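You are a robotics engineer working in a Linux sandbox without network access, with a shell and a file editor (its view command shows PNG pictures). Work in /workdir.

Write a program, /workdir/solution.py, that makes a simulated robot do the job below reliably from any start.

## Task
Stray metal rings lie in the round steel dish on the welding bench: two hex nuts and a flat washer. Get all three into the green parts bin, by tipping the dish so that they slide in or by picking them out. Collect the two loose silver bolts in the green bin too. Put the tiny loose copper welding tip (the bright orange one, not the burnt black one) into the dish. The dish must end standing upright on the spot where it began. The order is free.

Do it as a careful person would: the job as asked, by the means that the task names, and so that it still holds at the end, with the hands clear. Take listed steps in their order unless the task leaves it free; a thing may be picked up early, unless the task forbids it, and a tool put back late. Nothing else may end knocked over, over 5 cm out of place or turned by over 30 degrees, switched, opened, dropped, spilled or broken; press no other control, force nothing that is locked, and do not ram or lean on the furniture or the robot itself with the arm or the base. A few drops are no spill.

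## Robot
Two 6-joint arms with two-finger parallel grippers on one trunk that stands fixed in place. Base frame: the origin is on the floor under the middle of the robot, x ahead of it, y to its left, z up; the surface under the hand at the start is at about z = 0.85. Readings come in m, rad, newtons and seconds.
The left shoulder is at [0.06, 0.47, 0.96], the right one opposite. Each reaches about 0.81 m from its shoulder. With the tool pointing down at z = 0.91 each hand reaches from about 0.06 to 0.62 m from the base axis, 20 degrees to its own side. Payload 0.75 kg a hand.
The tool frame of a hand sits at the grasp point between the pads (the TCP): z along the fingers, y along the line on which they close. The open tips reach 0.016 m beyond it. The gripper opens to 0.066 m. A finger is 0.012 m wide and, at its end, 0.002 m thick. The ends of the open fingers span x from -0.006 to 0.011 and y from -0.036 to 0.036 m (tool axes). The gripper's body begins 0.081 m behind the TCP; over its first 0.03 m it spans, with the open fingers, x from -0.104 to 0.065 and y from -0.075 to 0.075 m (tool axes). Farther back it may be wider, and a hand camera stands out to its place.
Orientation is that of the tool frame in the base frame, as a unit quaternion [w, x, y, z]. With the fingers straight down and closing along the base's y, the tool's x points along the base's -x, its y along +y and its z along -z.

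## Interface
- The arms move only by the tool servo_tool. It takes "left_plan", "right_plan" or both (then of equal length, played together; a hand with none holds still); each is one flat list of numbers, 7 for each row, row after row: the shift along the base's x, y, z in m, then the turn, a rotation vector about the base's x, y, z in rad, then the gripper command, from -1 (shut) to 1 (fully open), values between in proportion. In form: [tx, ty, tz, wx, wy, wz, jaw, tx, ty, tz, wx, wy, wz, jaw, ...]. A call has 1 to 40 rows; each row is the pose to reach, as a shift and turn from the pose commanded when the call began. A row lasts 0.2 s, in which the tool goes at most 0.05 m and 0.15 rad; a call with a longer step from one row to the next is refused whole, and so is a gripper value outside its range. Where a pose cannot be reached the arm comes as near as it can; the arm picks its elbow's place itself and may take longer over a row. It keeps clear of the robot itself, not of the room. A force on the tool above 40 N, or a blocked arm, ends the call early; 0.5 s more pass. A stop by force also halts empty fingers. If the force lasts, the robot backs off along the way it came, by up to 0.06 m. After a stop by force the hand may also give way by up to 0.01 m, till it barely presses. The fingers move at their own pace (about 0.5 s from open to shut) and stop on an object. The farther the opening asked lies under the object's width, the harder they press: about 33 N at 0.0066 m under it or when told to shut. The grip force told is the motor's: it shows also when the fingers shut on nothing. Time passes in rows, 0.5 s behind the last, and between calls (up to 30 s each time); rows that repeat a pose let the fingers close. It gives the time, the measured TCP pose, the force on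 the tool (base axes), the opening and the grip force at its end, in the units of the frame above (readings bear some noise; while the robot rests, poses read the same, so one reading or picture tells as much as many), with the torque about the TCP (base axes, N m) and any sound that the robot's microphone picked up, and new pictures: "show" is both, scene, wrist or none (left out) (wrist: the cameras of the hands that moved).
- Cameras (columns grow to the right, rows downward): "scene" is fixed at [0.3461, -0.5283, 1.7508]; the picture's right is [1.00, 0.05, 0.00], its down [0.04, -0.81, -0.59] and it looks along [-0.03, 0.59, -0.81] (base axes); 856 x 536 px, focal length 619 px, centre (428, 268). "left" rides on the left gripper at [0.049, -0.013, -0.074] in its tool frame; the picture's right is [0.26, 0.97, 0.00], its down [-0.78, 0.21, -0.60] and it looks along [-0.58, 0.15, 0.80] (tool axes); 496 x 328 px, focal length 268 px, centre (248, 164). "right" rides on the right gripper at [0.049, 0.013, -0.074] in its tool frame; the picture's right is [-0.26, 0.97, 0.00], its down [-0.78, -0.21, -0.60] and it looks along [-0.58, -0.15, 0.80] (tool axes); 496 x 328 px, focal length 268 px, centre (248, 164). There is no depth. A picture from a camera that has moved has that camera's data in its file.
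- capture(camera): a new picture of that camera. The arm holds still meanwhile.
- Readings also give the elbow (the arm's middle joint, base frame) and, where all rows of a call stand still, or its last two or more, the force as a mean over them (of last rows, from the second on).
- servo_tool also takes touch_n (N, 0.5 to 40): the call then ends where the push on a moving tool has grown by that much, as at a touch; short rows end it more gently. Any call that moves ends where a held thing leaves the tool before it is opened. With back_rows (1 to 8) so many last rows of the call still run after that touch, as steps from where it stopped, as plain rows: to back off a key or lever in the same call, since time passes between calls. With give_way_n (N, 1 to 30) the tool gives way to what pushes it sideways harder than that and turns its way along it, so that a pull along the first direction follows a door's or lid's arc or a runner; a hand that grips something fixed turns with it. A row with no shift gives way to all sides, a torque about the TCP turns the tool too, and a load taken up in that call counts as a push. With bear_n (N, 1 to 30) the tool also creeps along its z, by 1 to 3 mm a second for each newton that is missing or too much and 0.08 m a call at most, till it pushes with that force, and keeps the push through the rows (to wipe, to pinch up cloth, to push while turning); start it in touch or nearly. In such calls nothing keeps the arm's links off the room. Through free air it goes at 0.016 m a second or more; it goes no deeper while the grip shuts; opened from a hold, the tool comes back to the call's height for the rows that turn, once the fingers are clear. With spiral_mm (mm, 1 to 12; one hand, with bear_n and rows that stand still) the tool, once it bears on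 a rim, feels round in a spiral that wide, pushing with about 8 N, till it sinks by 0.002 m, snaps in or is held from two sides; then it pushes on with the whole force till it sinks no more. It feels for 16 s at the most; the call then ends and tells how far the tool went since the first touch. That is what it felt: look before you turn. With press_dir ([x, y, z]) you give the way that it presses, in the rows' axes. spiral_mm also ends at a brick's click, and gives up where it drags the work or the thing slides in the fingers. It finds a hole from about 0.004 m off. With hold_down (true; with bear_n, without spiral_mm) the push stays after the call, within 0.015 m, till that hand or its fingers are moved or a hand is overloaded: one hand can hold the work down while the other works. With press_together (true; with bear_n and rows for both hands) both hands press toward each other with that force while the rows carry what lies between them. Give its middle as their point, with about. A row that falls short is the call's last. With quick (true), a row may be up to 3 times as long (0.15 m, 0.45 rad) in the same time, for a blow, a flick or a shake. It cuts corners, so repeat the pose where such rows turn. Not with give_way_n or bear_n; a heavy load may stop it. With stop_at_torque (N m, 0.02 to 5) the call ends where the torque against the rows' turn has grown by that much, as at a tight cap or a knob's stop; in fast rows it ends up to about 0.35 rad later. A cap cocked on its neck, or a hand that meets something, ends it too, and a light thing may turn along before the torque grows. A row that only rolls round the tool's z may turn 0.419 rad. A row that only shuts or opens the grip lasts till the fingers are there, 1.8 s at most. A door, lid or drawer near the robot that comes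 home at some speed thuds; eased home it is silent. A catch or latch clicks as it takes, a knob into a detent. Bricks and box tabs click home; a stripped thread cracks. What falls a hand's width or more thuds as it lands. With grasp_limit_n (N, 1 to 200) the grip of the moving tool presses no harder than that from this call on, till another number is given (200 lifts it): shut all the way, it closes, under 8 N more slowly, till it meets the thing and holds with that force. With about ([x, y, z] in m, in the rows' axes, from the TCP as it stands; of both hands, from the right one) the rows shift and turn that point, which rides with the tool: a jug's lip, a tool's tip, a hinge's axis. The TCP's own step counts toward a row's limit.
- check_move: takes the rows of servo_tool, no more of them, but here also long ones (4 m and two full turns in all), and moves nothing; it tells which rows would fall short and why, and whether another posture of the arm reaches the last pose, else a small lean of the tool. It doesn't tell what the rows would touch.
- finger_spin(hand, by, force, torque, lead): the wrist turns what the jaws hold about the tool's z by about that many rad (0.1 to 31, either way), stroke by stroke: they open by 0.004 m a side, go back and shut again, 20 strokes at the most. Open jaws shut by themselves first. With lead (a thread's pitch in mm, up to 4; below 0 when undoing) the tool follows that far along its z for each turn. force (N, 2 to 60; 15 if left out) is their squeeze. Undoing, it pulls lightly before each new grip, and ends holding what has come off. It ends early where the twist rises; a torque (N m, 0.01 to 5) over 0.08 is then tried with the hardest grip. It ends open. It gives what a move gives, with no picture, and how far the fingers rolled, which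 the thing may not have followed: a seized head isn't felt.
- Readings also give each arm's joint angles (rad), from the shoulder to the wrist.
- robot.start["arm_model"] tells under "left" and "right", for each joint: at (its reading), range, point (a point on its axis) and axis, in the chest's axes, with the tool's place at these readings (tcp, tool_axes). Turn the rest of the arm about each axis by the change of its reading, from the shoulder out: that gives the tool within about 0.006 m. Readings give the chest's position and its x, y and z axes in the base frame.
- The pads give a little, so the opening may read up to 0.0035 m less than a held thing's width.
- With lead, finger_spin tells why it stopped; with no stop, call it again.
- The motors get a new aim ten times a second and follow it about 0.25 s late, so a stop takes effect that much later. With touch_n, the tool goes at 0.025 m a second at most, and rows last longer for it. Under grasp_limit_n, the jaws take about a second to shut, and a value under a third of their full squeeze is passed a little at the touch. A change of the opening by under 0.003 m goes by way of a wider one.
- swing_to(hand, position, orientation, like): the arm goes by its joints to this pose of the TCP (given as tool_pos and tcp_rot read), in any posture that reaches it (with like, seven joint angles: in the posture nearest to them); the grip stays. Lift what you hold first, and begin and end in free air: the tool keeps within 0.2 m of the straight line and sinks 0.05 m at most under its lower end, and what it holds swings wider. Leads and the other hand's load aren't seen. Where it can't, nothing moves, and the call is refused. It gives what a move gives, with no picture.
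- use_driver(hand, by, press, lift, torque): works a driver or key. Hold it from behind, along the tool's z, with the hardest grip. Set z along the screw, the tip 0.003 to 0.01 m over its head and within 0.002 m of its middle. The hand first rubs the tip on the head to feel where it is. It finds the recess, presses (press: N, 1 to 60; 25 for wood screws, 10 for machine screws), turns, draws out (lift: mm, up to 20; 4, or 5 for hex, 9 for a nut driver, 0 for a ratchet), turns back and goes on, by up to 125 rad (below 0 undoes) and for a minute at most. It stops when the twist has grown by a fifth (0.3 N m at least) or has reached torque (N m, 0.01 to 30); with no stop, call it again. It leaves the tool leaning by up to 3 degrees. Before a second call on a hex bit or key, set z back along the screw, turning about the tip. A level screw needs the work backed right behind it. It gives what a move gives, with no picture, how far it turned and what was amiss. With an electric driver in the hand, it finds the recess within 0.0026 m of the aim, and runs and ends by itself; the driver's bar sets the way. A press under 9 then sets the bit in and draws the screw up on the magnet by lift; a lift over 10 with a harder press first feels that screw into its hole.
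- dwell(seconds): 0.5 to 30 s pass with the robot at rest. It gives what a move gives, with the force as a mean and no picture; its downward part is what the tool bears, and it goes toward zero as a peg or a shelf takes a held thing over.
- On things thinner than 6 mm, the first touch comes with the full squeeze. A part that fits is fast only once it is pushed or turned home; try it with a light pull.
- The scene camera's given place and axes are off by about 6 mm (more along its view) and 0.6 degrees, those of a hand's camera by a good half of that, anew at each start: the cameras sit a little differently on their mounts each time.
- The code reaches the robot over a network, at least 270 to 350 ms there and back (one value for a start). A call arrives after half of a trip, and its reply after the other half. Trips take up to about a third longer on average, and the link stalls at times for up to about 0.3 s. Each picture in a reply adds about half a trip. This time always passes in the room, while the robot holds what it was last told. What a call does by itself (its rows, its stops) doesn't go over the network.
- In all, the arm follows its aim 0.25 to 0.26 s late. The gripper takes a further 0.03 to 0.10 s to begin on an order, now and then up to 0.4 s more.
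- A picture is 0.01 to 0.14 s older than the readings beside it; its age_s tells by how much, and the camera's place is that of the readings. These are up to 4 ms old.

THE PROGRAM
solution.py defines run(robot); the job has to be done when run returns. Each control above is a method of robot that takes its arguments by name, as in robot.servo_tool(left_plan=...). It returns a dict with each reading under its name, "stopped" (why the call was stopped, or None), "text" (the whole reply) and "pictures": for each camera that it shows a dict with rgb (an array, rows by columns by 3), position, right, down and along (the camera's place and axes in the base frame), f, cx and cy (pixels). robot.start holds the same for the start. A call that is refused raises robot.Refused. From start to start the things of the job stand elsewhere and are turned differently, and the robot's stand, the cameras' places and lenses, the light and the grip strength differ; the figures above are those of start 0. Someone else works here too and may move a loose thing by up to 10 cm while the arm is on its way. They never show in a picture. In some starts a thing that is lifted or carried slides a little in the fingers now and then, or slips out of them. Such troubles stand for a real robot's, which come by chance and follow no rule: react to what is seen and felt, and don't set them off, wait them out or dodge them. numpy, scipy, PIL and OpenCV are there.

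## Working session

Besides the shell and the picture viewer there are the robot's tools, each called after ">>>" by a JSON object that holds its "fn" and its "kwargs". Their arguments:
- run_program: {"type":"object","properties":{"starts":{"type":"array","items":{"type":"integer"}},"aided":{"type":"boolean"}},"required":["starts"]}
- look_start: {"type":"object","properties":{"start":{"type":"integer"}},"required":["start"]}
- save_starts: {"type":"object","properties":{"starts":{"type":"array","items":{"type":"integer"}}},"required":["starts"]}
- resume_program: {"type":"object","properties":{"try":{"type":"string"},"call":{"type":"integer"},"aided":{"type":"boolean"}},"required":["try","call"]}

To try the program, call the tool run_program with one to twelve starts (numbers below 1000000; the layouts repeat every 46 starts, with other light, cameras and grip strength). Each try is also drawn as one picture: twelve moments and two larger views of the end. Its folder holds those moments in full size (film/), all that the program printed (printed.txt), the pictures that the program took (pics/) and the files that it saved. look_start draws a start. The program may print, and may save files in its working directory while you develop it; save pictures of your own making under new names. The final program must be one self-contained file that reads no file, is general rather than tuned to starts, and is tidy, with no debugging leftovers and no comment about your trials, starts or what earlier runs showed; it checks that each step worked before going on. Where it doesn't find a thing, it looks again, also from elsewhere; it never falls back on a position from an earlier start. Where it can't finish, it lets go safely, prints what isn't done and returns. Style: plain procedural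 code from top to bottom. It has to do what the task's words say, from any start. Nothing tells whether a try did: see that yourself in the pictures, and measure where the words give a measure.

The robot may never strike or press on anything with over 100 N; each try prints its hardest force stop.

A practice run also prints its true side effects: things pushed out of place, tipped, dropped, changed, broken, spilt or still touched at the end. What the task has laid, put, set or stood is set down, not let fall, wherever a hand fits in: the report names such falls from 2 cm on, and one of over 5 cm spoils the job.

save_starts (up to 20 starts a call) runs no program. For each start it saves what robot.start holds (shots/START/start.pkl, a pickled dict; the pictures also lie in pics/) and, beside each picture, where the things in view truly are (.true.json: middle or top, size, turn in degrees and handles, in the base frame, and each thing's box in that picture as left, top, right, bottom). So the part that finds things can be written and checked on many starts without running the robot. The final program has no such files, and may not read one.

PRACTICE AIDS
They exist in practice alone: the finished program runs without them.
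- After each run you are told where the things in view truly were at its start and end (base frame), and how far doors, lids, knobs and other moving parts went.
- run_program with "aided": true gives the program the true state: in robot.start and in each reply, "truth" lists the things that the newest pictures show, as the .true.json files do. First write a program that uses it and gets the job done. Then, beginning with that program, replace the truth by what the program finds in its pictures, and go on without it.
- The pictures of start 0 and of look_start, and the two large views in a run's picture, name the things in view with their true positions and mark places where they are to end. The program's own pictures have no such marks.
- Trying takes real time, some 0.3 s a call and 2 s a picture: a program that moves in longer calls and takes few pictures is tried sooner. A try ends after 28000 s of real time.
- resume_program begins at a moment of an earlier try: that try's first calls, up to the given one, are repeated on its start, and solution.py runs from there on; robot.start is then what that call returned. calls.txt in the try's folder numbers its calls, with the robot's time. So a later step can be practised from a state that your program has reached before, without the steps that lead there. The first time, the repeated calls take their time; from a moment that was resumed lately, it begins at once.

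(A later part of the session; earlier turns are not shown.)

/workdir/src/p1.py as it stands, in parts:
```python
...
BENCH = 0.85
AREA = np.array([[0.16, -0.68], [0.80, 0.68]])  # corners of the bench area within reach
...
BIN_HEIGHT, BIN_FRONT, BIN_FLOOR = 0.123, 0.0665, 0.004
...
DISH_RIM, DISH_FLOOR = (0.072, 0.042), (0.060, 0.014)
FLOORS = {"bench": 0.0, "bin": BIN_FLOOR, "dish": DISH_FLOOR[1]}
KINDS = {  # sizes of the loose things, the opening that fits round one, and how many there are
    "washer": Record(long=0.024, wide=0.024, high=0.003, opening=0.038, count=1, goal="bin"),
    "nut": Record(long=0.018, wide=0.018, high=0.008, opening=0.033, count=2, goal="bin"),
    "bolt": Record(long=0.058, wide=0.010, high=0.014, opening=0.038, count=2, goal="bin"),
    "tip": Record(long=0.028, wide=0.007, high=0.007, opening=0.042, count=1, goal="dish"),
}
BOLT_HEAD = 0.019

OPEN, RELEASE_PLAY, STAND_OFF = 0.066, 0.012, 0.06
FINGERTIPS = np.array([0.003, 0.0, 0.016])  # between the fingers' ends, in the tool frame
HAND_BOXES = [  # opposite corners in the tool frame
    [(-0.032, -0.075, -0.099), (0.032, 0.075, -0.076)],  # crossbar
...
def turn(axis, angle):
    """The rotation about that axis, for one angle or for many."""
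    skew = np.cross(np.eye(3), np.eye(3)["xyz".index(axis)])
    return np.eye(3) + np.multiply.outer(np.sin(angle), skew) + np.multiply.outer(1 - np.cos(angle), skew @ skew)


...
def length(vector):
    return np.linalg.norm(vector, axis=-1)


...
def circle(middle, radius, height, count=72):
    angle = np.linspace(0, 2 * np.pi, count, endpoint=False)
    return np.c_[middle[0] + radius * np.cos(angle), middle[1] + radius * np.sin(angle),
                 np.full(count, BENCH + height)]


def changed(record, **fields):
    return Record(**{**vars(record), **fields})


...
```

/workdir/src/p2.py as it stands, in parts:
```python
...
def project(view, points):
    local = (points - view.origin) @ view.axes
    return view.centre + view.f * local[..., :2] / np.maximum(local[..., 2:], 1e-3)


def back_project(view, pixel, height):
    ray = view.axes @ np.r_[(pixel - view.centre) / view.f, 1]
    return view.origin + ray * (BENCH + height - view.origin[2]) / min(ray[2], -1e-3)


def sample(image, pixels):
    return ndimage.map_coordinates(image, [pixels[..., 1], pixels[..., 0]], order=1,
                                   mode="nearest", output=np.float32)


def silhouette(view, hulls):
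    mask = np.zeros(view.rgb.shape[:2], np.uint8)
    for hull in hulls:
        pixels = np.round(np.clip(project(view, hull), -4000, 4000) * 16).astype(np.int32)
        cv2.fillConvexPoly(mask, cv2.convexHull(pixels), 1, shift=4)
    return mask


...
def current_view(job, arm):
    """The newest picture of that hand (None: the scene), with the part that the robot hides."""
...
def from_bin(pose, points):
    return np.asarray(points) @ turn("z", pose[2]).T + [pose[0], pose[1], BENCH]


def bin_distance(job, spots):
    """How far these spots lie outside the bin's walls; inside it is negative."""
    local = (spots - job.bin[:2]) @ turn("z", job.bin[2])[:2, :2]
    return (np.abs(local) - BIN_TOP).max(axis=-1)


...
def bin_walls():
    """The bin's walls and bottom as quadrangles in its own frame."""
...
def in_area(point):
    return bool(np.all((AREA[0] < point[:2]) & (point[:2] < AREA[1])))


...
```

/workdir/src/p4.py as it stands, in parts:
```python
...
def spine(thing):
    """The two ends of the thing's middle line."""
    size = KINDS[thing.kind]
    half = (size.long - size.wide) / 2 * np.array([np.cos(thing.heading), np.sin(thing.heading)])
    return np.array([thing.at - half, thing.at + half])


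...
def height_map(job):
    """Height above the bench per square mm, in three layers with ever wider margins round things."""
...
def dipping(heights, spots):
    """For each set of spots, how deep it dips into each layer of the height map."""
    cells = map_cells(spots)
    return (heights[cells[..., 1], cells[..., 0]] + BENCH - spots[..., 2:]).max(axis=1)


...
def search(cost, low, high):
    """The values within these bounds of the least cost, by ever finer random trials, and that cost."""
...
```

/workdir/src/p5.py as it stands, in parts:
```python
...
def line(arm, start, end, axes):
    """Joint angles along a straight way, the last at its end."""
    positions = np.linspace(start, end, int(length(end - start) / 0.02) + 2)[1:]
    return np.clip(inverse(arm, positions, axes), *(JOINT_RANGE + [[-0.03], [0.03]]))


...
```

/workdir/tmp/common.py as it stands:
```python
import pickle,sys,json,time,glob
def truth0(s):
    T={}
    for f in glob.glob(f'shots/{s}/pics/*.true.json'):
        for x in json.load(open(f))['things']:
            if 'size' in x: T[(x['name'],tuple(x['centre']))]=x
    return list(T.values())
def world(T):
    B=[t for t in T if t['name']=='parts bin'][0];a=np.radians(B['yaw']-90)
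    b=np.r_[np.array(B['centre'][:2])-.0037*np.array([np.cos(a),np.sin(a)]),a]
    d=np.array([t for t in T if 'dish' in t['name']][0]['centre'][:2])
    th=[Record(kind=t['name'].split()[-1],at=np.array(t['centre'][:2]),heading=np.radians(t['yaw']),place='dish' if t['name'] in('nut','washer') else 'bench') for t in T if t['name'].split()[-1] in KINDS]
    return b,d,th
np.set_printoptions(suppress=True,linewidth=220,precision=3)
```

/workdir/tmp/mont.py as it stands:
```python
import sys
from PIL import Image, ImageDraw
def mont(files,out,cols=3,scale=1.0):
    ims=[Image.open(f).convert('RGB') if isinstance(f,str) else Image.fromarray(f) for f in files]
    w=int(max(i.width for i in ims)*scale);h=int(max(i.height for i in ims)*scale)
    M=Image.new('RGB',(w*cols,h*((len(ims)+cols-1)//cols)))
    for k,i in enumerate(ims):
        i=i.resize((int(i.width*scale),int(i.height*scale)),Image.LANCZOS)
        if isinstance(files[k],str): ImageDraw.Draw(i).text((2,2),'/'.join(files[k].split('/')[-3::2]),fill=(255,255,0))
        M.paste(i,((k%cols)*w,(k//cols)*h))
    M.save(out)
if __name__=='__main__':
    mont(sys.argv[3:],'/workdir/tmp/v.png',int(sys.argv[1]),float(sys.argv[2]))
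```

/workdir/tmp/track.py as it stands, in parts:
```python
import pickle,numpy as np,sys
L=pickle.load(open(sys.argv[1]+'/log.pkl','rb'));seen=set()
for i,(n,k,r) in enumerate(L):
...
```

View /workdir/runs/009_start14/film.png

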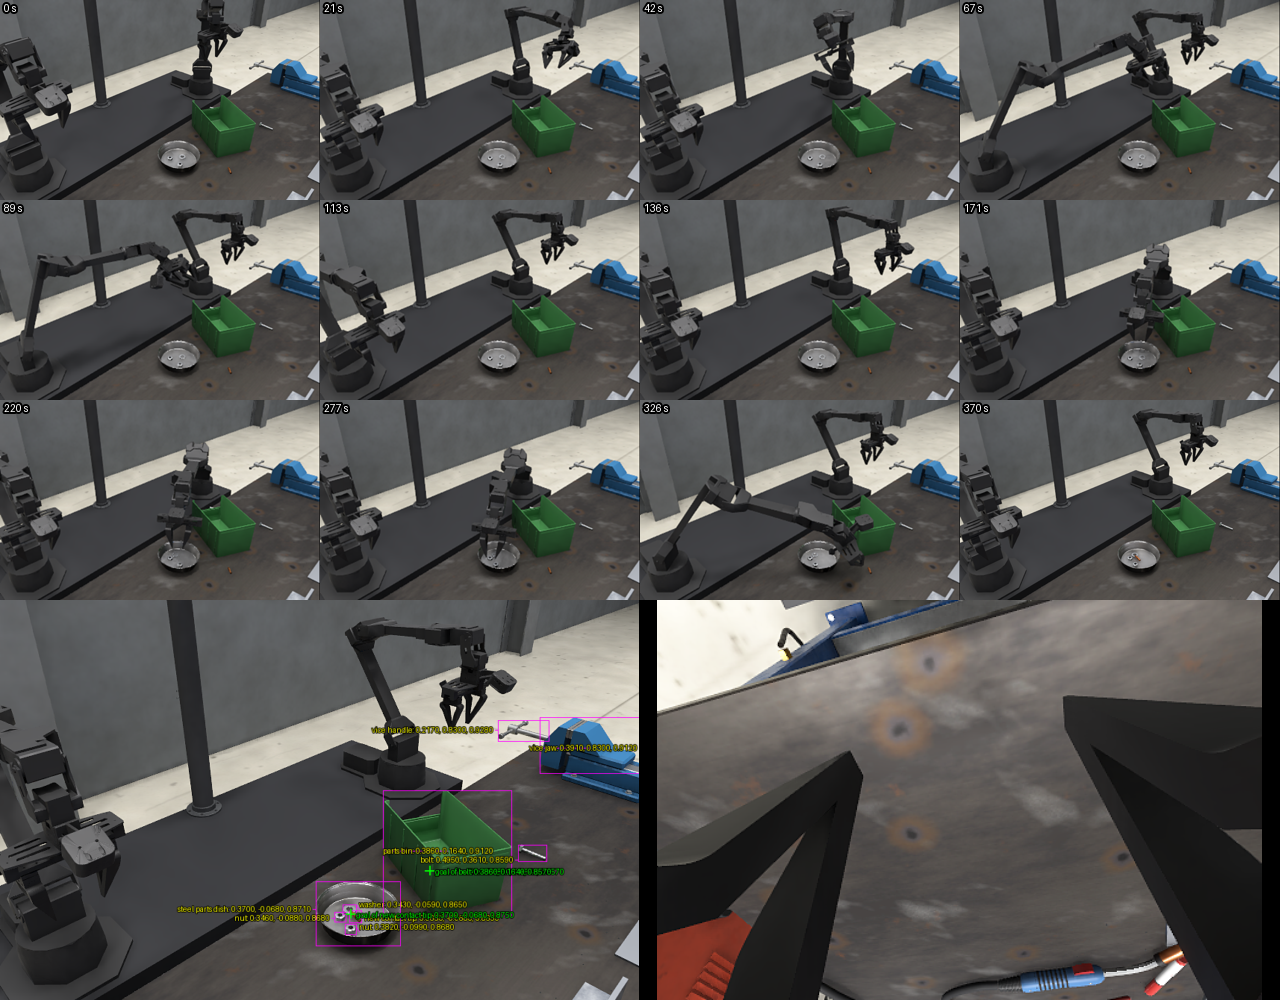

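```bash
cd /workdir && python3 - <<'E'
import re,glob
for f in sorted(glob.glob('runs/009_start*/notes.txt')):
    Ls=open(f).read().split('\n');print(f)
    for i,l in enumerate(Ls):
        if 'TOUCH' in l:
            n=round((float(l.split()[3])+.001)/.002)+1;o=[]
            for m in Ls[i-n:i]:
                a=re.findall(r'\[([^\]]*)\]',m);o.append(f"{float(a[1].split()[2]):.1f}/{float(a[4].split(',')[2]):.0f}")
            print('  ',l.split()[2][:3],' '.join(o),end=';')
    print()
E
cat > tmp/data.py <<'E'
def load(d):
    L=pickle.load(open(d+'/log.pkl','rb'));job,V=pickle.load(open(d+'/job.pkl','rb'));out=[]
    for i,name in V:
        r={}
        for j in range(max(0,i-3),i+1): r.update(L[j][2])
        job.reply=r;v=current_view(job,{'left':job.arms[0],'right':job.arms[1],'scene':None}[name]);v.i=i;v.name=name;v.tag=f"{d.split('/')[-1].replace('start','')}:{i}{name[0]}"
        v.truth=[t for t in r.get('truth',[]) if 'size' in t];out.append(v)
    return job,out
def u8(a): return np.ascontiguousarray(np.clip(a,0,255).astype(np.uint8))
def label(im,s):
    im=u8(im);im=im if im.ndim==3 else np.dstack([im]*3).copy();cv2.putText(im,s,(1,10),0,.38,(255,255,0),1);return im
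def crop(v,c,z,half=.03,res=.0005):
    g=np.mgrid[-half:half-1e-9:res,-half:half-1e-9:res];P=np.dstack([c[0]+g[1],c[1]+g[0],np.full(g[0].shape,z)])
    return cv2.remap(v.rgb,project(v,P).astype(np.float32),None,cv2.INTER_CUBIC)
E
cat > tmp/a.py <<'E'
exec(''.join(open(f).read() for f in('src/p1.py','src/p2.py','src/p4.py','tmp/common.py','tmp/data.py')))
from mont import mont
ims=[];kind=sys.argv[1];half=float(sys.argv[2]);res=float(sys.argv[3])
for d in sorted(glob.glob('runs/009*')):
    job,V=load(d)
    for v in V[1:]:
        for t in v.truth:
            if t['name'].endswith(kind):
                c=t['centre'];dist=length(v.origin-c)
                if dist<.34 or v.arm is None: ims.append(label(crop(v,c,c[2]+{'washer':.001,'nut':.004}.get(kind,0),half,res),v.tag[4:]+f' {dist*100:.0f}'))
print(len(ims));n=int(sys.argv[4]);ims=[ims[i] for i in np.unique(np.linspace(0,len(ims)-1,n).astype(int))]
mont(ims,'tmp/v.png',int(1900/ims[0].shape[1]))
E
python3 tmp/a.py washer .028 .0005 128
```

```text
runs/009_start0/notes.txt
   was -0.6/-1 1.5/-2 -1.8/3 1.3/6 2.5/6;   was 0.7/6 1.5/5 1.5/9 3.5/12;   was -2.0/6 1.4/7 3.2/10;   was -0.3/6 0.7/6 0.8/11 2.8/12;   nut 0.1/6 -0.2/6 1.4/7 3.4/11;   nut -0.6/5 0.7/6 1.4/11 3.4/16;   nut 0.6/6 6.9/17;   nut 0.7/6 6.4/12;   nut 0.8/6 0.2/7 1.7/12 3.7/16;   bol -0.6/6 0.4/10 2.4/15;   bol 1.3/6 0.4/11 2.4/17;   bol 0.4/5 0.0/8 2.0/14;   bol 0.8/6 -0.0/12 2.0/13 4.0/17;   tip -2.4/5 0.2/9 3.1/0;
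runs/009_start14/notes.txt
   was -2.2/4 0.9/7 2.3/9;   was 1.7/6 1.2/14 3.7/0;   was -3.7/5 1.7/2 3.1/4;   nut -0.3/-2 4.1/1;   nut 1.6/1 4.2/3;   nut 0.9/-3 4.3/0;   nut 0.4/-2 4.4/2;   tip -3.6/1 1.0/2 4.3/4;
runs/009_start2/notes.txt
   was -0.5/7 -0.2/6 -0.0/9 2.0/14 4.3/17;   nut -0.1/6 -0.4/7 0.0/7 2.0/9;   nut -0.5/7 0.7/6 0.4/8 2.4/13;   bol -0.6/6 0.0/7 0.8/13 2.3/18;   bol -0.3/6 -0.7/7 0.4/12 2.3/19;   tip 0.1/-2 0.5/0 0.2/10 1.9/6 3.9/13;
runs/009_start22/notes.txt
   was -1.2/5 1.5/5 0.1/6 2.2/10;   nut 2.1/7 -1.2/6 0.2/6 2.2/10;   nut 1.7/6 -1.3/7 1.2/14 2.6/15;   bol 0.1/6 0.3/10 5.9/-1;   bol 12.2/-2 1.3/5 1.5/1 4.1/13;   bol 0.1/7 -0.3/9 1.7/11 4.8/14;   bol 0.5/6 -0.6/5 -0.2/7 1.8/10 3.9/16;   bol -0.8/6 -0.3/6 0.3/8 2.8/14;   tip -1.9/-0 0.6/1 0.5/1 3.3/3;
runs/009_start26/notes.txt
   was -0.8/6 -0.2/7 -0.5/5 1.6/14 4.0/14;   was -0.0/6 0.6/8 5.5/-1;   was -0.5/7 0.9/8 2.9/11;   was -0.3/6 -1.4/2 0.6/8 2.6/11;   nut -1.5/6 0.1/6 -0.4/8 2.5/10;   nut 0.2/6 0.4/6 0.2/5 2.3/8;   nut 0.2/6 0.9/5 0.7/8 2.2/11;   nut 1.2/6 -1.8/1 -0.8/5 1.2/13 3.5/15;   bol 0.2/7 1.0/8 1.3/10 3.1/14;   bol -0.7/7 -0.1/8 0.8/13 2.8/18;   bol 0.0/6 0.0/7 1.0/10 3.0/14;   tip -3.2/1 -0.7/2 0.1/4 1.7/6 3.2/10;
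runs/009_start7/notes.txt
   was -0.1/-1 1.1/6 -1.4/6 0.4/2 3.4/8;   was -0.0/6 1.3/6 -1.7/12 1.2/0 4.1/5;   was 0.2/6 -0.5/6 1.8/0 3.1/4;   nut -1.0/-0 -0.6/-0 -1.7/6 -0.2/3 2.2/6;   nut 2.3/-0 5.2/3;   nut 0.5/-1 1.5/4 0.9/3 1.3/5 2.1/5;   nut -1.9/6 3.5/-2;   bol -0.2/-0 0.7/3 0.4/4 0.3/7 2.3/7;   bol -0.5/7 0.4/7 1.1/11 2.9/20;   tip 1.9/7 -0.2/6 1.3/12 3.3/12;
243
```

View /workdir/tmp/v.png

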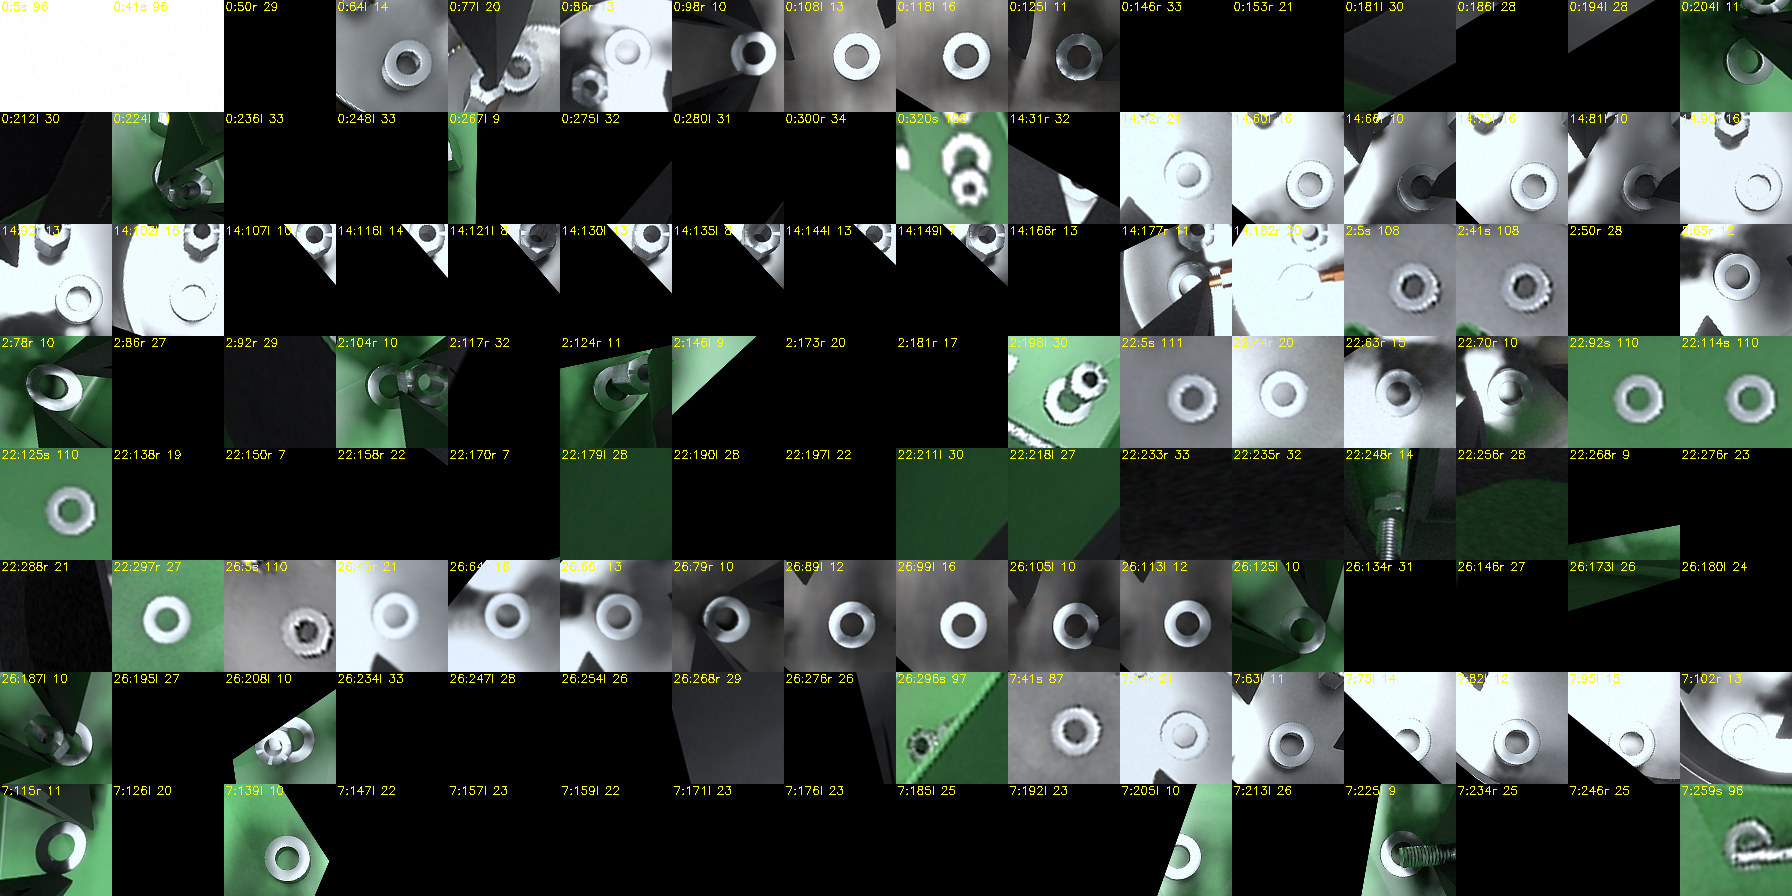

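```bash
cd /workdir && cat > tmp/a.py <<'E'
exec(''.join(open(f).read() for f in('src/p1.py','src/p2.py','src/p4.py','tmp/common.py','tmp/data.py')))
from mont import mont
I={k:[] for k in KINDS}
for d in sorted(glob.glob('runs/009*')):
    job,V=load(d)
    for v in V[1:]:
        hid=v.hidden|silhouette(v,from_bin(job.bin,bin_walls()))
        for t in v.truth:
            kind=t['name'].split()[-1]
            if kind in I:
                c=np.array(t['centre']);dist=length(v.origin-c);half={'nut':.025,'bolt':.05,'tip':.03,'washer':.03}[kind]
                if (dist<.4 or v.arm is None) and sample(hid,project(v,c[None]))[0]==0 and bin_distance(job,c[:2])>0: I[kind].append(label(crop(v,c+[.005,.002,0],c[2]+{'washer':.001,'nut':.004}.get(kind,0),half,half/50),v.tag[4:]+f' {dist*100:.0f}'))
ims=[]
for k,n in(('nut',76),('bolt',57),('tip',38)): ims+=[I[k][i] for i in np.linspace(0,len(I[k])-1,n).astype(int)];print(len(I[k]))
mont(ims,'tmp/v.png',19)
E
python3 tmp/a.py
```

```text
218
127
90
```

View /workdir/tmp/v.png

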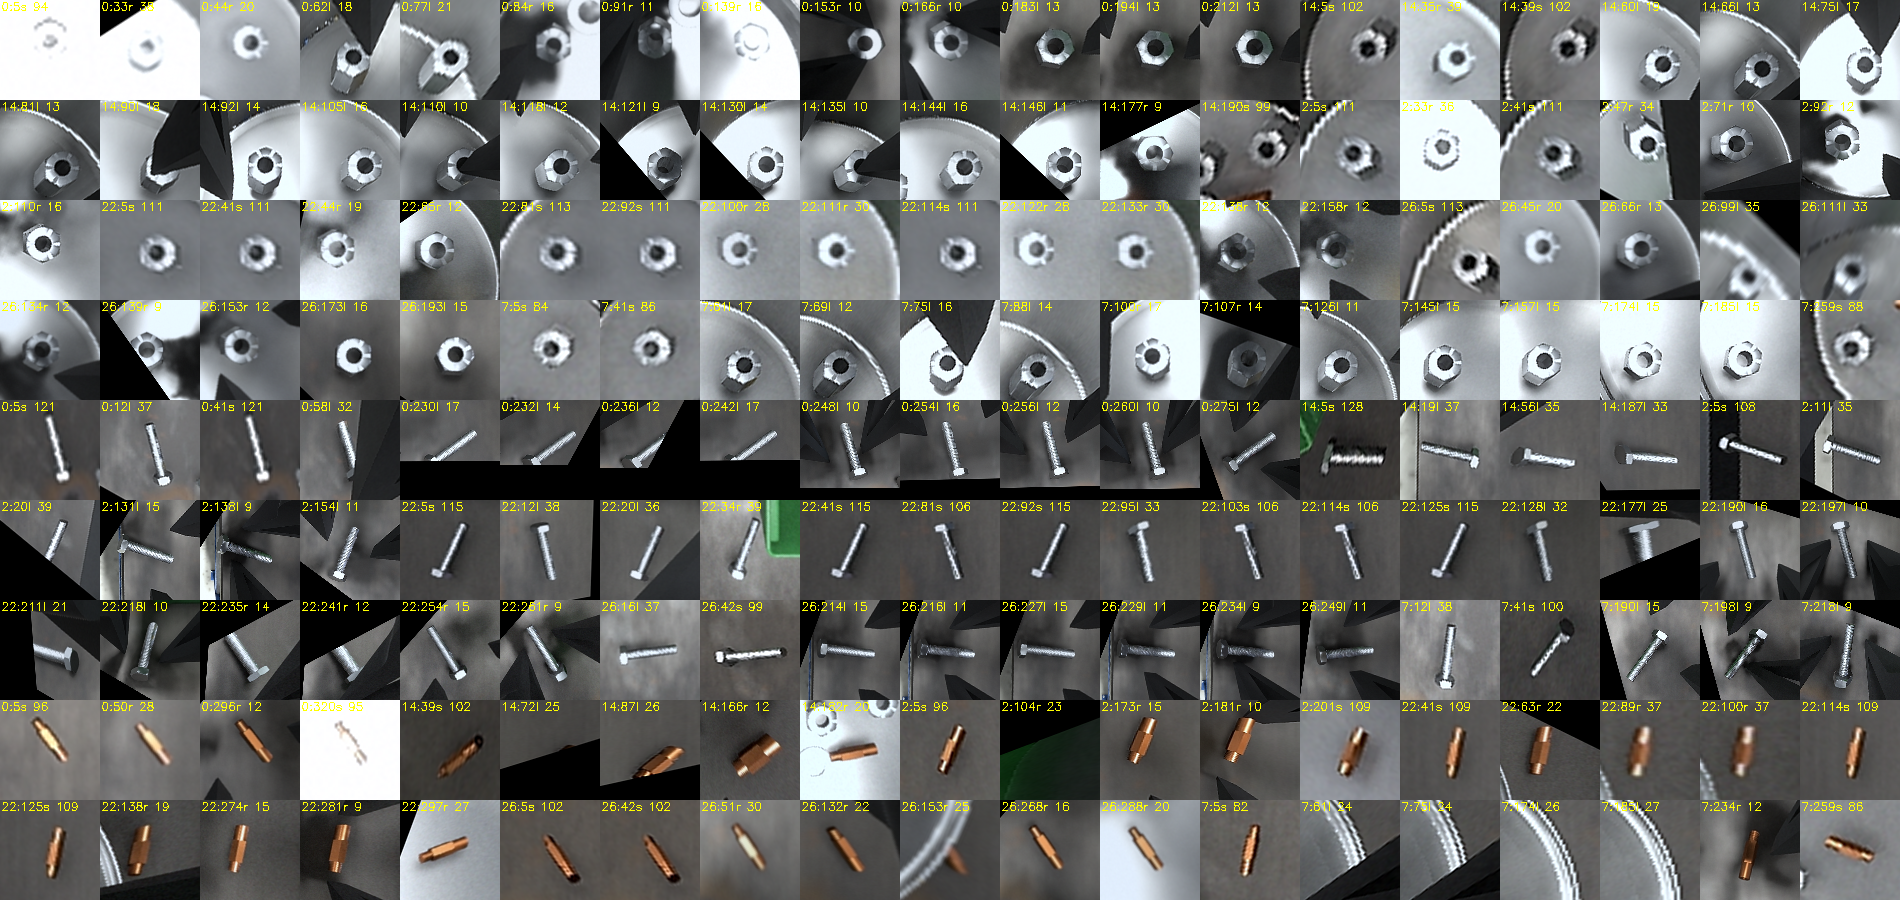

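```bash
cd /workdir && cat > src/p3.py <<'E'
# ---------------------------------------------------------------- the dish and the loose things

def circle_match(view, area, step, circles):
    """For each spot of a grid over the area, how well edges follow each (radius, height) circle."""
    spots = np.dstack(np.meshgrid(*(np.arange(low, high, step) for low, high in area.T)))
    matches = []
    for radius, height in circles:
        pixels = project(view, np.dstack([spots, np.full(spots.shape[:2], BENCH + height)])).astype(np.float32)
        grey = cv2.remap(view.rgb, pixels, None, cv2.INTER_CUBIC, borderMode=cv2.BORDER_REPLICATE).mean(axis=2)
        dy, dx = np.gradient(cv2.GaussianBlur(grey, (0, 0), 1))
        energy = dx * dx + dy * dy
        weight = (sample(view.hidden, pixels) == 0) / (energy / 2 + cv2.GaussianBlur(energy, (0, 0), 3) / 2 + 0.5)
        reach = int(radius / step) + 4
        y, x = np.mgrid[-reach:reach + 1, -reach:reach + 1]
        band = np.exp(-(np.hypot(x, y) - radius / step) ** 2 / 2)
        band, angle = band / band.sum(), 2 * np.arctan2(y, x)
        matches.append(cv2.filter2D((dx * dx - dy * dy) * weight, -1, band * np.cos(angle), borderType=0)
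                       + cv2.filter2D(2 * dx * dy * weight, -1, band * np.sin(angle), borderType=0))
    return spots, np.array(matches)


def peaks(image, size, least):
    """Rows and columns of the local maxima above that value, highest first."""
    found = np.argwhere((image == ndimage.maximum_filter(image, size)) & (image > least))
    return [tuple(cell) for cell in found[np.argsort(-image[tuple(found.T)])]]


def find_dish(view):
    """The middle of the dish, or None."""
    spots, matches = circle_match(view, AREA, 0.0015, [DISH_RIM, DISH_FLOOR])
    best = peaks(0.65 * matches[0] + 0.35 * matches[1], 20, DISH_LEAST)
    _DS[:] = [(0.65 * matches[0] + 0.35 * matches[1])[b] for b in best[:2]] #DEV
    return spots[best[0]] if best else None


def place_of(job, at):
    if bin_distance(job, at) < 0:
        return "bin"
    return "dish" if length(at - job.dish) < DISH_RIM[0] else "bench"


def top_of(thing):
    return np.r_[thing.at, BENCH + FLOORS[thing.place] + KINDS[thing.kind].high]


def in_sight(view, walls, point):
    """Whether the view shows this point well: near, not too aslant, and not behind anything."""
    ray = view.origin - point
    way = point + np.outer(np.linspace(0.004, min(BIN_HEIGHT, ray[2]), 40), ray / ray[2])
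    return (length(ray) / view.f < (0.0017 if view.arm else 0.003) and ray[2] > 0.25 * length(ray)
            and sample(view.hidden, project(view, point[None]))[0] == 0 and dipping(walls, way[None])[0, 0] < 0)


def match_rings(view, place, middle, reach):
    area, found = middle + np.array([[-1], [1]]) * (reach + 0.015), []
    for kind, radii in RING_EDGES.items():
        top = FLOORS[place] + KINDS[kind].high
        spots, matches = circle_match(view, area, 0.0005, [(radius, top) for radius in radii])
        scores = (matches.mean(axis=0) + matches.min(axis=0)) / 2
        found += [Record(kind=kind, at=spots[cell], heading=0.0, place=place, score=scores[cell])
                  for cell in peaks(scores, 25, RING_LEAST)]
    return found


def rod_pattern(kind):
    """Pairs of points along and across a bolt or tip, each with one on it and one just off it."""
    end, side = KINDS[kind].long / 2, KINDS[kind].wide / 2
    neck = -end + (0.012 if kind == "bolt" else 0.002)
    pairs = [[(x, 0.4 * side), (x, side + 0.003)] for x in np.linspace(neck, end - 0.003, 8)]
    pairs += [[(way * (end - 0.003), y), (way * (end + 0.005), y)] for way in (-1, 1) for y in (0.0005, 0.0015)]
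    if kind == "bolt":
        pairs += [[(0.003 - end, y), (neck, y + 0.002)] for y in (0.0055, 0.007)]
    return np.vstack([pairs, np.multiply(pairs, [1, -1])])


def match_rod(view, image, kind, place, middle):
    """The bolt or tip near that spot which stands out best in the image."""
    pattern, height = rod_pattern(kind), BENCH + FLOORS[place] + KINDS[kind].high / 2 + 0.001

    def cost(trials):
        at = np.c_[trials[:, :2], np.full(len(trials), height)]
        along = turn("z", trials[:, 2])[..., 0]
        across = np.cross(along, at - view.origin)
        axes = np.stack([along, across / length(across)[:, None]], axis=1)
        values = sample(image, project(view, at[:, None, None] + pattern @ axes[:, None]))
        return -np.nan_to_num(np.tanh(values[..., 0] - values[..., 1]), nan=0.1).mean(axis=1)

    reach = KINDS[kind].long / 2
    best, least = search(cost, np.r_[middle - reach, -4], np.r_[middle + reach, 4])
    both = np.array([best, best + [0, 0, np.pi]])
    return Record(kind=kind, at=best[:2], heading=both[cost(both).argmin(), 2], place=place, score=-least)


def find_things(job, view):
    """The rings, bolts and tips that the view shows on the bench, in the dish and in the bin."""
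    walls = height_map(changed(job, things=[]))
    scale = view.f / length(back_project(view, view.centre * [1, 0.7], 0) - view.origin) / 1000  # pixels per mm
    soft = cv2.GaussianBlur(view.rgb, (0, 0), max(0.8 * scale, 0.5))
    images = {"bolt": 2.5 * np.log(soft.min(axis=2) + 10), "tip": (soft[..., 0] - soft[..., 2]) / 45}
    found = match_rings(view, "dish", job.dish, DISH_FLOOR[0])
    for kind, image in images.items():
        shrink = min(0.5 / scale, 1)
        small = cv2.GaussianBlur(cv2.resize(image, None, fx=shrink, fy=shrink, interpolation=cv2.INTER_AREA), (0, 0), 1)
        spots = peaks(cv2.GaussianBlur(ndimage.white_tophat(small, 15), (0, 0), 1.5), 15, 0.45)
        image[view.hidden > 0] = np.nan
        for cell, (place, floor) in product(spots, FLOORS.items()):
            seed = back_project(view, (np.array(cell[::-1]) + 0.5) / shrink - 0.5, floor + 0.005)
            if in_area(seed) and place_of(job, seed[:2]) == place and in_sight(view, walls, seed):
                if kind == "tip" or place != "dish":
                    found.append(match_rod(view, image, kind, place, seed[:2]))
                if kind == "bolt" and place != "dish":
                    found += match_rings(view, place, seed[:2], 0.012)
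    things = []
    for thing in sorted(found, key=lambda thing: -thing.score):
        if (thing.score > KINDS[thing.kind].least and place_of(job, thing.at) == thing.place
                and in_sight(view, walls, top_of(thing)) and all(apart(thing, other) > 0.01 for other in things)):
            things.append(thing)
    return things


def apart(thing, other):
    """The least distance from the thing's middle to the other's middle line."""
    return length(np.linspace(*spine(other), 9) - thing.at).min()


E
python3 - <<'E'
s=open('/workdir/src/p1.py').read()
s=s.replace('BOLT_HEAD = 0.019\n','''BOLT_HEAD = 0.019
RING_EDGES = {"washer": (0.0062, 0.0118), "nut": (0.0043, 0.0084)}  # radii of the hole and the outline
RING_LEAST, DISH_LEAST = 0.15, 0.05
_DS = [] #DEV
''').replace('goal="bin")','goal="bin", least=0.15)').replace('goal="dish")','goal="dish", least=0.15)')
open('/workdir/src/p1.py','w').write(s)
E
cat > tmp/t_det.py <<'E'
exec(''.join(open(f).read() for f in('src/p1.py','src/p2.py','src/p3.py','src/p4.py','tmp/common.py','tmp/data.py')))
from multiprocessing import Pool
cv2.setNumThreads(1)
for k in KINDS.values(): k.least=.15
RING_LEAST,DISH_LEAST=.15,.05
def one(d):
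    job,V=load(d);R=[];D=[];t0=time.time();n=0
    dt=np.array([t for t in V[0].truth if 'dish' in t['name']][0]['centre'][:2])
    job.dish=find_dish(V[0]);off=job.dish-dt;walls=height_map(changed(job,things=[]))
    for v in V:
        if v.origin[2]<.955 and v.arm and length(back_project(v,v.centre*[1,.7],0)-v.origin)<.125: continue
        if v.arm is None or (sample(v.hidden,project(v,np.r_[job.dish,.87][None]))[0]==0 and v.origin[2]>1.02):
            p=find_dish(v);D.append((v.tag,None if p is None else np.round((p-dt)*1e3),np.round(_DS,2)))
        F=find_things(job,v);used=set();n+=1
        for t in v.truth:
            k=t['name'].split()[-1]
            if k not in KINDS: continue
            at=np.array(t['centre'][:2])+off;th=Record(kind=k,at=at,place=place_of(job,at))
            m=[f for f in F if length(f.at-at)<(.016 if k=='bolt' else .01)]
            dist=length(top_of(th)-v.origin);im=label(crop(v,at,top_of(th)[2]-.002,.04,.0008),v.tag[4:])
            if m:
                f=m[0];used.add(id(f));R.append(dict(r='hit' if f.kind==k else 'wrong',kind=k,tag=v.tag,score=f.score,err=f.at-at+off,dh=(np.degrees(f.heading)-t['yaw']+180)%360-180,place=th.place,dist=dist,im=im,at=at))
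            elif in_sight(v,walls,top_of(th)): R.append(dict(r='miss',kind=k,tag=v.tag,score=0,place=th.place,dist=dist,im=im))
        for f in F:
            if id(f) not in used: R.append(dict(r='false',kind=f.kind,tag=v.tag,score=f.score,place=f.place,dist=length(top_of(f)-v.origin),im=label(crop(v,f.at,top_of(f)[2]-.002,.04,.0008),v.tag[4:]),at=f.at))
    print(d,n,round((time.time()-t0)/n,2),'s/view',flush=True)
    return R,D
if __name__=='__main__':
    with Pool(2) as p: out=p.map(one,sorted(sum((glob.glob(a) for a in sys.argv[1:]),[])),1)
    pickle.dump(out,open('tmp/det.pkl','wb'))
E
cat > tmp/s_det.py <<'E'
import pickle,numpy as np,cv2,sys
from mont import mont
out=pickle.load(open('tmp/det.pkl','rb'));R=sum((o[0] for o in out),[]);ims=[]
def lab(r):
    im=r['im'].copy();cv2.putText(im,f"{r['r'][0]} {r['kind'][:3]} {r['score']:.2f} {r['dist']*100:.0f}",(1,96),0,.36,(255,60,255),1);return im
for k in('washer','nut','bolt','tip'):
    for far in(0,1):
        S=[r for r in R if r['kind']==k and (r['dist']>.6)==far and (r['place']!='bin')^('bin' in sys.argv)]
        T=sorted([r for r in S if r['r']!='false'],key=lambda r:r['score']*(r['r']=='hit'));F=sorted([r for r in S if r['r']=='false'],key=lambda r:-r['score'])
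        print(k,'scene' if far else 'hand',len(T),'miss',sum(r['r']=='miss' for r in T),'wrong',sum(r['r']=='wrong' for r in T),'pct',np.percentile([r['score'] for r in T if r['r']=='hit'] or [0],[0,5,10,25,50]).round(2),'false',[round(float(r['score']),2) for r in F[:8]])
        for X,n in((T,12),(F,7)): ims+=[lab(r) for r in X[:n]]+[np.zeros((100,100,3),np.uint8)]*max(0,n-len(X))
mont(ims,'tmp/v.png',19)
E
export OMP_NUM_THREADS=1 OPENBLAS_NUM_THREADS=1; python3 tmp/t_det.py 'runs/009*' && python3 tmp/s_det.py
```

```text
runs/009_start14 47 0.44 s/view
runs/009_start0 52 0.57 s/view
runs/009_start2 33 0.52 s/view
runs/009_start26 43 0.58 s/view
runs/009_start22 54 0.76 s/view
runs/009_start7 46 0.67 s/view
washer hand 64 miss 30 wrong 17 pct [0.22 0.25 0.33 0.5  0.69] false [1.22, 1.2, 1.2, 1.15, 1.13, 1.11, 1.09, 1.06]
washer scene 19 miss 3 wrong 0 pct [0.73 0.84 0.88 0.94 0.98] false [0.45, 0.44, 0.42, 0.41, 0.41, 0.41, 0.4, 0.4]
nut hand 166 miss 61 wrong 32 pct [0.15 0.17 0.19 0.22 0.41] false [1.08, 1.06, 0.97, 0.94, 0.89, 0.86, 0.86, 0.85]
nut scene 49 miss 0 wrong 0 pct [0.32 0.34 0.35 0.72 0.81] false [0.59, 0.56, 0.55, 0.52, 0.51, 0.51, 0.5, 0.5]
bolt hand 84 miss 6 wrong 9 pct [0.4  0.46 0.56 0.65 0.76] false [0.87, 0.86, 0.81, 0.79, 0.79, 0.78, 0.78, 0.76]
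bolt scene 40 miss 2 wrong 4 pct [0.76 0.79 0.84 0.85 0.92] false [0.93, 0.93, 0.93, 0.93, 0.93, 0.93, 0.78, 0.78]
tip hand 47 miss 27 wrong 7 pct [0.51 0.53 0.55 0.62 0.85] false [0.98, 0.97, 0.96, 0.95, 0.94, 0.93, 0.93, 0.91]
tip scene 29 miss 4 wrong 0 pct [0.74 0.75 0.78 0.85 0.85] false [0.8, 0.8, 0.8, 0.37, 0.37, 0.37, 0.37, 0.37]
```

View /workdir/tmp/v.png

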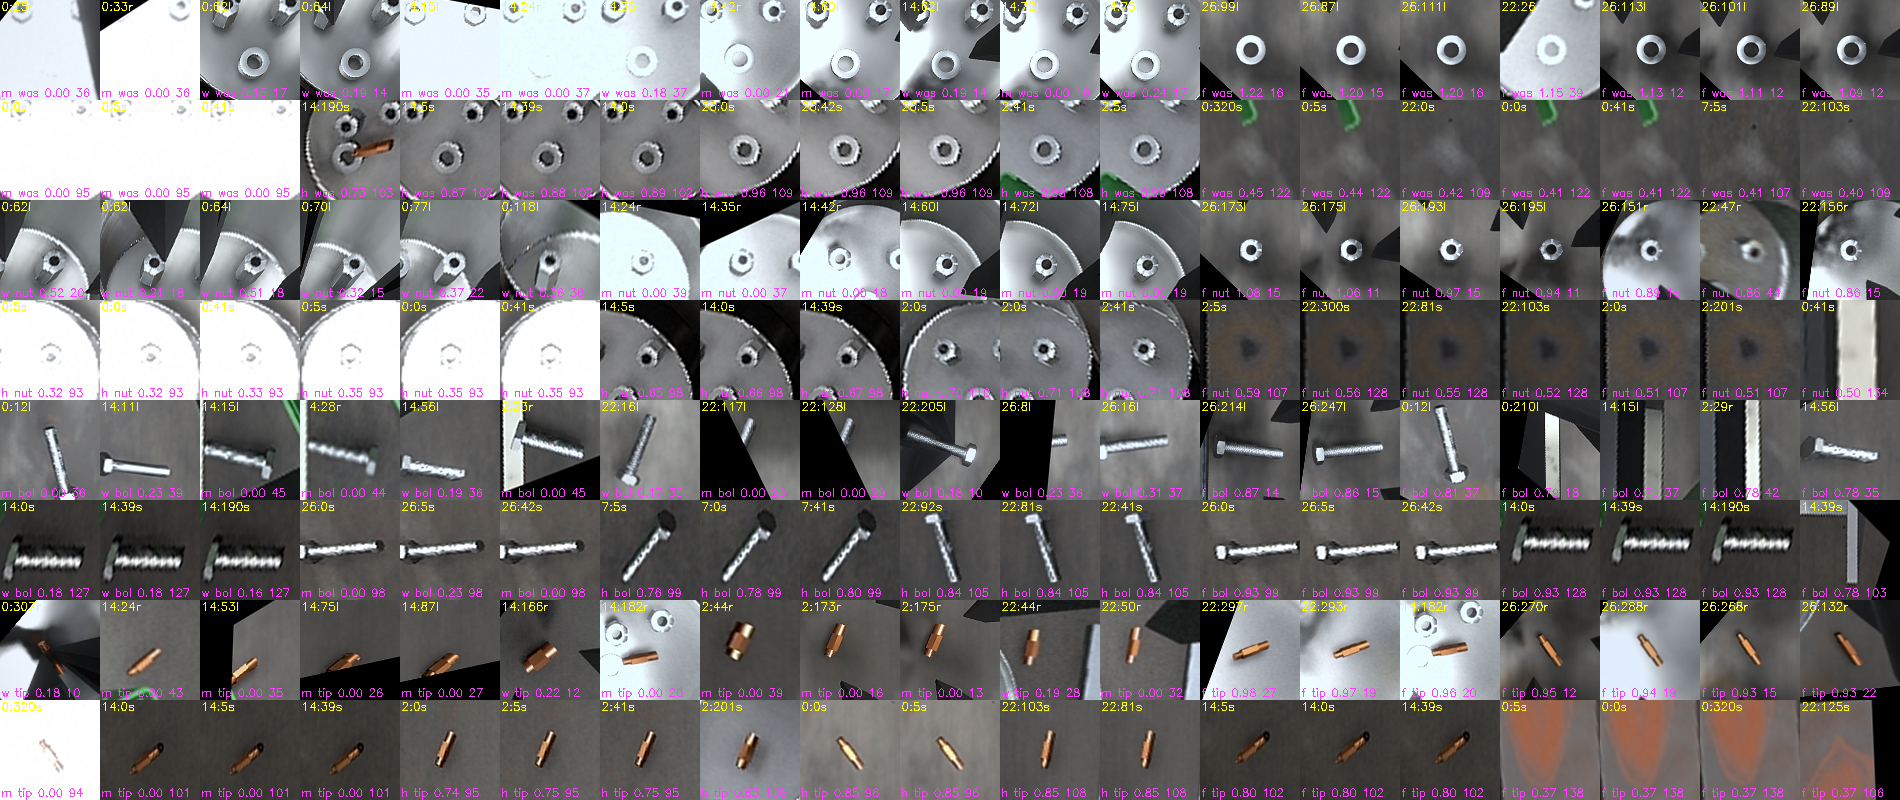

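```bash
cd /workdir && python3 - <<'E'
s=open('tmp/t_det.py').read()
s=s.replace("job.dish=find_dish(V[0]);off=job.dish-dt;","off=job.bin[:2]-world(V[0].truth)[0][:2];job.dish=dt+off;")
s=s.replace("m=[f for f in F if length(f.at-at)<(.016 if k=='bolt' else .01)]","m=[f for f in F if length(f.at-at)<(.03 if k in('bolt','tip') else .02) and (f.kind==k or length(f.at-at)<.008)]")
open('tmp/t_det.py','w').write(s)
E
export OMP_NUM_THREADS=1 OPENBLAS_NUM_THREADS=1; python3 tmp/t_det.py 'runs/009*' >/dev/null && python3 tmp/s_det.py; python3 - <<'E'
import pickle,numpy as np,collections
out=pickle.load(open('/workdir/tmp/det.pkl','rb'))
for R,D in out:
    G=collections.defaultdict(list)
    for r in R:
        if r['r']=='hit' and r['score']>.5 and r['place']!='bin': G[(r['tag'][-1],r['kind'][:3] if r['kind'] in('bolt','tip') else 'ring',r['place'][0],'far' if r['dist']>.25 else 'near')].append(r['err']*1e3)
    print(R[0]['tag'],' '.join(f"{'.'.join(k)}{np.median(v,0).round().astype(int)}" for k,v in sorted(G.items())))
    print('    dish',' '.join(f"{t.split(':')[1]}{None if e is None else e.astype(int)}{s}" for t,e,s in D[1:9]))
E
```

```text
washer hand 60 miss 7 wrong 2 pct [0.17 0.28 0.4  0.67 0.9 ] false [0.62, 0.57, 0.56, 0.54, 0.53, 0.51, 0.5, 0.49]
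washer scene 19 miss 3 wrong 0 pct [0.74 0.83 0.87 0.94 0.98] false [0.45, 0.44, 0.42, 0.41, 0.41, 0.41, 0.4, 0.4]
nut hand 179 miss 3 wrong 3 pct [0.15 0.23 0.35 0.57 0.72] false [0.66, 0.65, 0.65, 0.64, 0.6, 0.58, 0.57, 0.57]
nut scene 49 miss 0 wrong 3 pct [0.29 0.33 0.34 0.74 0.82] false [0.59, 0.56, 0.55, 0.52, 0.51, 0.51, 0.5, 0.5]
bolt hand 82 miss 6 wrong 0 pct [0.4  0.48 0.57 0.65 0.76] false [0.79, 0.79, 0.78, 0.76, 0.75, 0.74, 0.73, 0.73]
bolt scene 40 miss 0 wrong 0 pct [0.76 0.8  0.84 0.85 0.92] false [0.78, 0.78, 0.78, 0.78, 0.74, 0.74, 0.74, 0.73]
tip hand 46 miss 3 wrong 0 pct [0.51 0.59 0.63 0.7  0.82] false [0.5, 0.5, 0.45, 0.41, 0.39, 0.38, 0.38, 0.37]
tip scene 29 miss 1 wrong 0 pct [0.74 0.75 0.78 0.84 0.85] false [0.37, 0.37, 0.37, 0.37, 0.37, 0.37, 0.36, 0.36]
009_0:0s l.bol.b.far[12  8] l.bol.b.near[6 0] l.ring.b.near[8 0] l.ring.d.far[3 5] l.ring.d.near[6 5] r.ring.d.near[ 6 -2] r.tip.b.far[ 7 -1] r.tip.b.near[ 7 -3] r.tip.d.near[ 6 -2] s.bol.b.far[ 9 -2] s.tip.b.far[ 5 -5]
    dish 5s[ 5 -8][0.63 0.58] 25r[5 4][0.29 0.27] 33r[8 3][0.51 0.26] 41s[ 5 -8][0.63 0.57] 44r[ 9 -2][0.68 0.21] 84r[11 -2][0.46 0.17] 139r[11 -2][0.46 0.13] 312r[9 1][0.66 0.2 ]
009_14:0s l.bol.b.far[ 6 11] l.bol.b.near[8 6] l.ring.d.near[12  9] r.bol.b.far[-2  1] r.ring.d.far[8 6] r.ring.d.near[6 4] r.tip.b.far[9 4] r.tip.b.near[7 3] r.tip.d.near[11  3] s.bol.b.far[ 8 12] s.ring.d.far[14  1] s.tip.b.far[10  6] s.tip.d.far[13  2]
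    dish 5s[15 -3][0.62 0.54] 15l[14  6][0.24 0.23] 24r[12  4][0.42 0.24] 35r[5 7][0.65 0.24] 39s[15 -3][0.63 0.55] 42r[11  4][0.63 0.22] 182r[11  4][0.62 0.21] 190s[15 -3][0.65 0.55]
009_2:0s l.bol.b.far[6 4] l.bol.b.near[1 5] r.ring.d.far[1 2] r.ring.d.near[ 1 -1] r.tip.b.far[ 5 -2] r.tip.b.near[-1 -5] r.tip.d.near[ 2 -1] s.bol.b.far[6 3] s.ring.d.far[7 4] s.tip.b.far[5 3] s.tip.d.far[7 5]
    dish 5s[11  5][0.58 0.36] 25r[2 5][0.54 0.25] 33r[ 5 -1][0.52 0.25] 41s[11  5][0.57 0.36] 44r[ 5 -1][0.57 0.19] 193r[ 5 -1][0.58 0.21] 201s[11  3][0.56 0.35]
009_22:0s l.bol.b.far[0 3] l.bol.b.near[2 0] l.ring.d.far[1 7] r.bol.b.far[-2  4] r.bol.b.near[2 5] r.ring.d.far[-2  2] r.ring.d.near[-2  2] r.tip.b.far[-3  2] r.tip.b.near[-2  1] r.tip.d.far[0 2] r.tip.d.near[-2  2] s.bol.b.far[5 3] s.ring.d.far[8 3] s.tip.b.far[8 2] s.tip.d.far[8 3]
    dish 5s[11  5][0.78 0.56] 12l[2 3][0.59 0.26] 20l[1 6][0.37 0.21] 26r[4 6][0.52 0.36] 30r[-65 291][0.22 0.22] 41s[11  5][0.78 0.55] 44r[1 0][0.65 0.2 ] 50r[2 0][0.59 0.22]
009_26:0s l.bol.b.far[4 5] l.bol.b.near[2 3] l.ring.b.near[6 4] l.ring.d.far[ 5 15] r.ring.d.near[1 0] r.tip.b.far[4 2] r.tip.b.near[2 1] r.tip.d.near[2 0] s.bol.b.far[1 6] s.ring.d.far[14  9] s.tip.b.far[11  7] s.tip.d.far[14  9]
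    dish 5s[17  7][0.68 0.43] 16l[ 8 10][0.41 0.39] 20l[13 13][0.6  0.33] 42s[17  7][0.68 0.43] 45r[5 0][0.67 0.22] 288r[5 0][0.65 0.21] 296s[19  7][0.63 0.43]
009_7:0s l.bol.b.far[5 7] l.bol.b.near[0 9] l.ring.d.near[2 8] r.ring.d.far[5 6] r.ring.d.near[5 4] r.tip.b.far[6 7] r.tip.b.near[5 4] r.tip.d.near[4 3] s.bol.b.far[3 6] s.ring.d.far[5 1] s.tip.b.far[5 0] s.tip.d.far[4 1]
    dish 5s[9 0][0.73 0.53] 33r[5 9][0.46 0.27] 41s[9 0][0.73 0.54] 44r[8 3][0.63 0.19] 100r[2 6][0.48 0.18] 251r[6 4][0.65 0.19] 259s[8 0][0.75 0.53]
```

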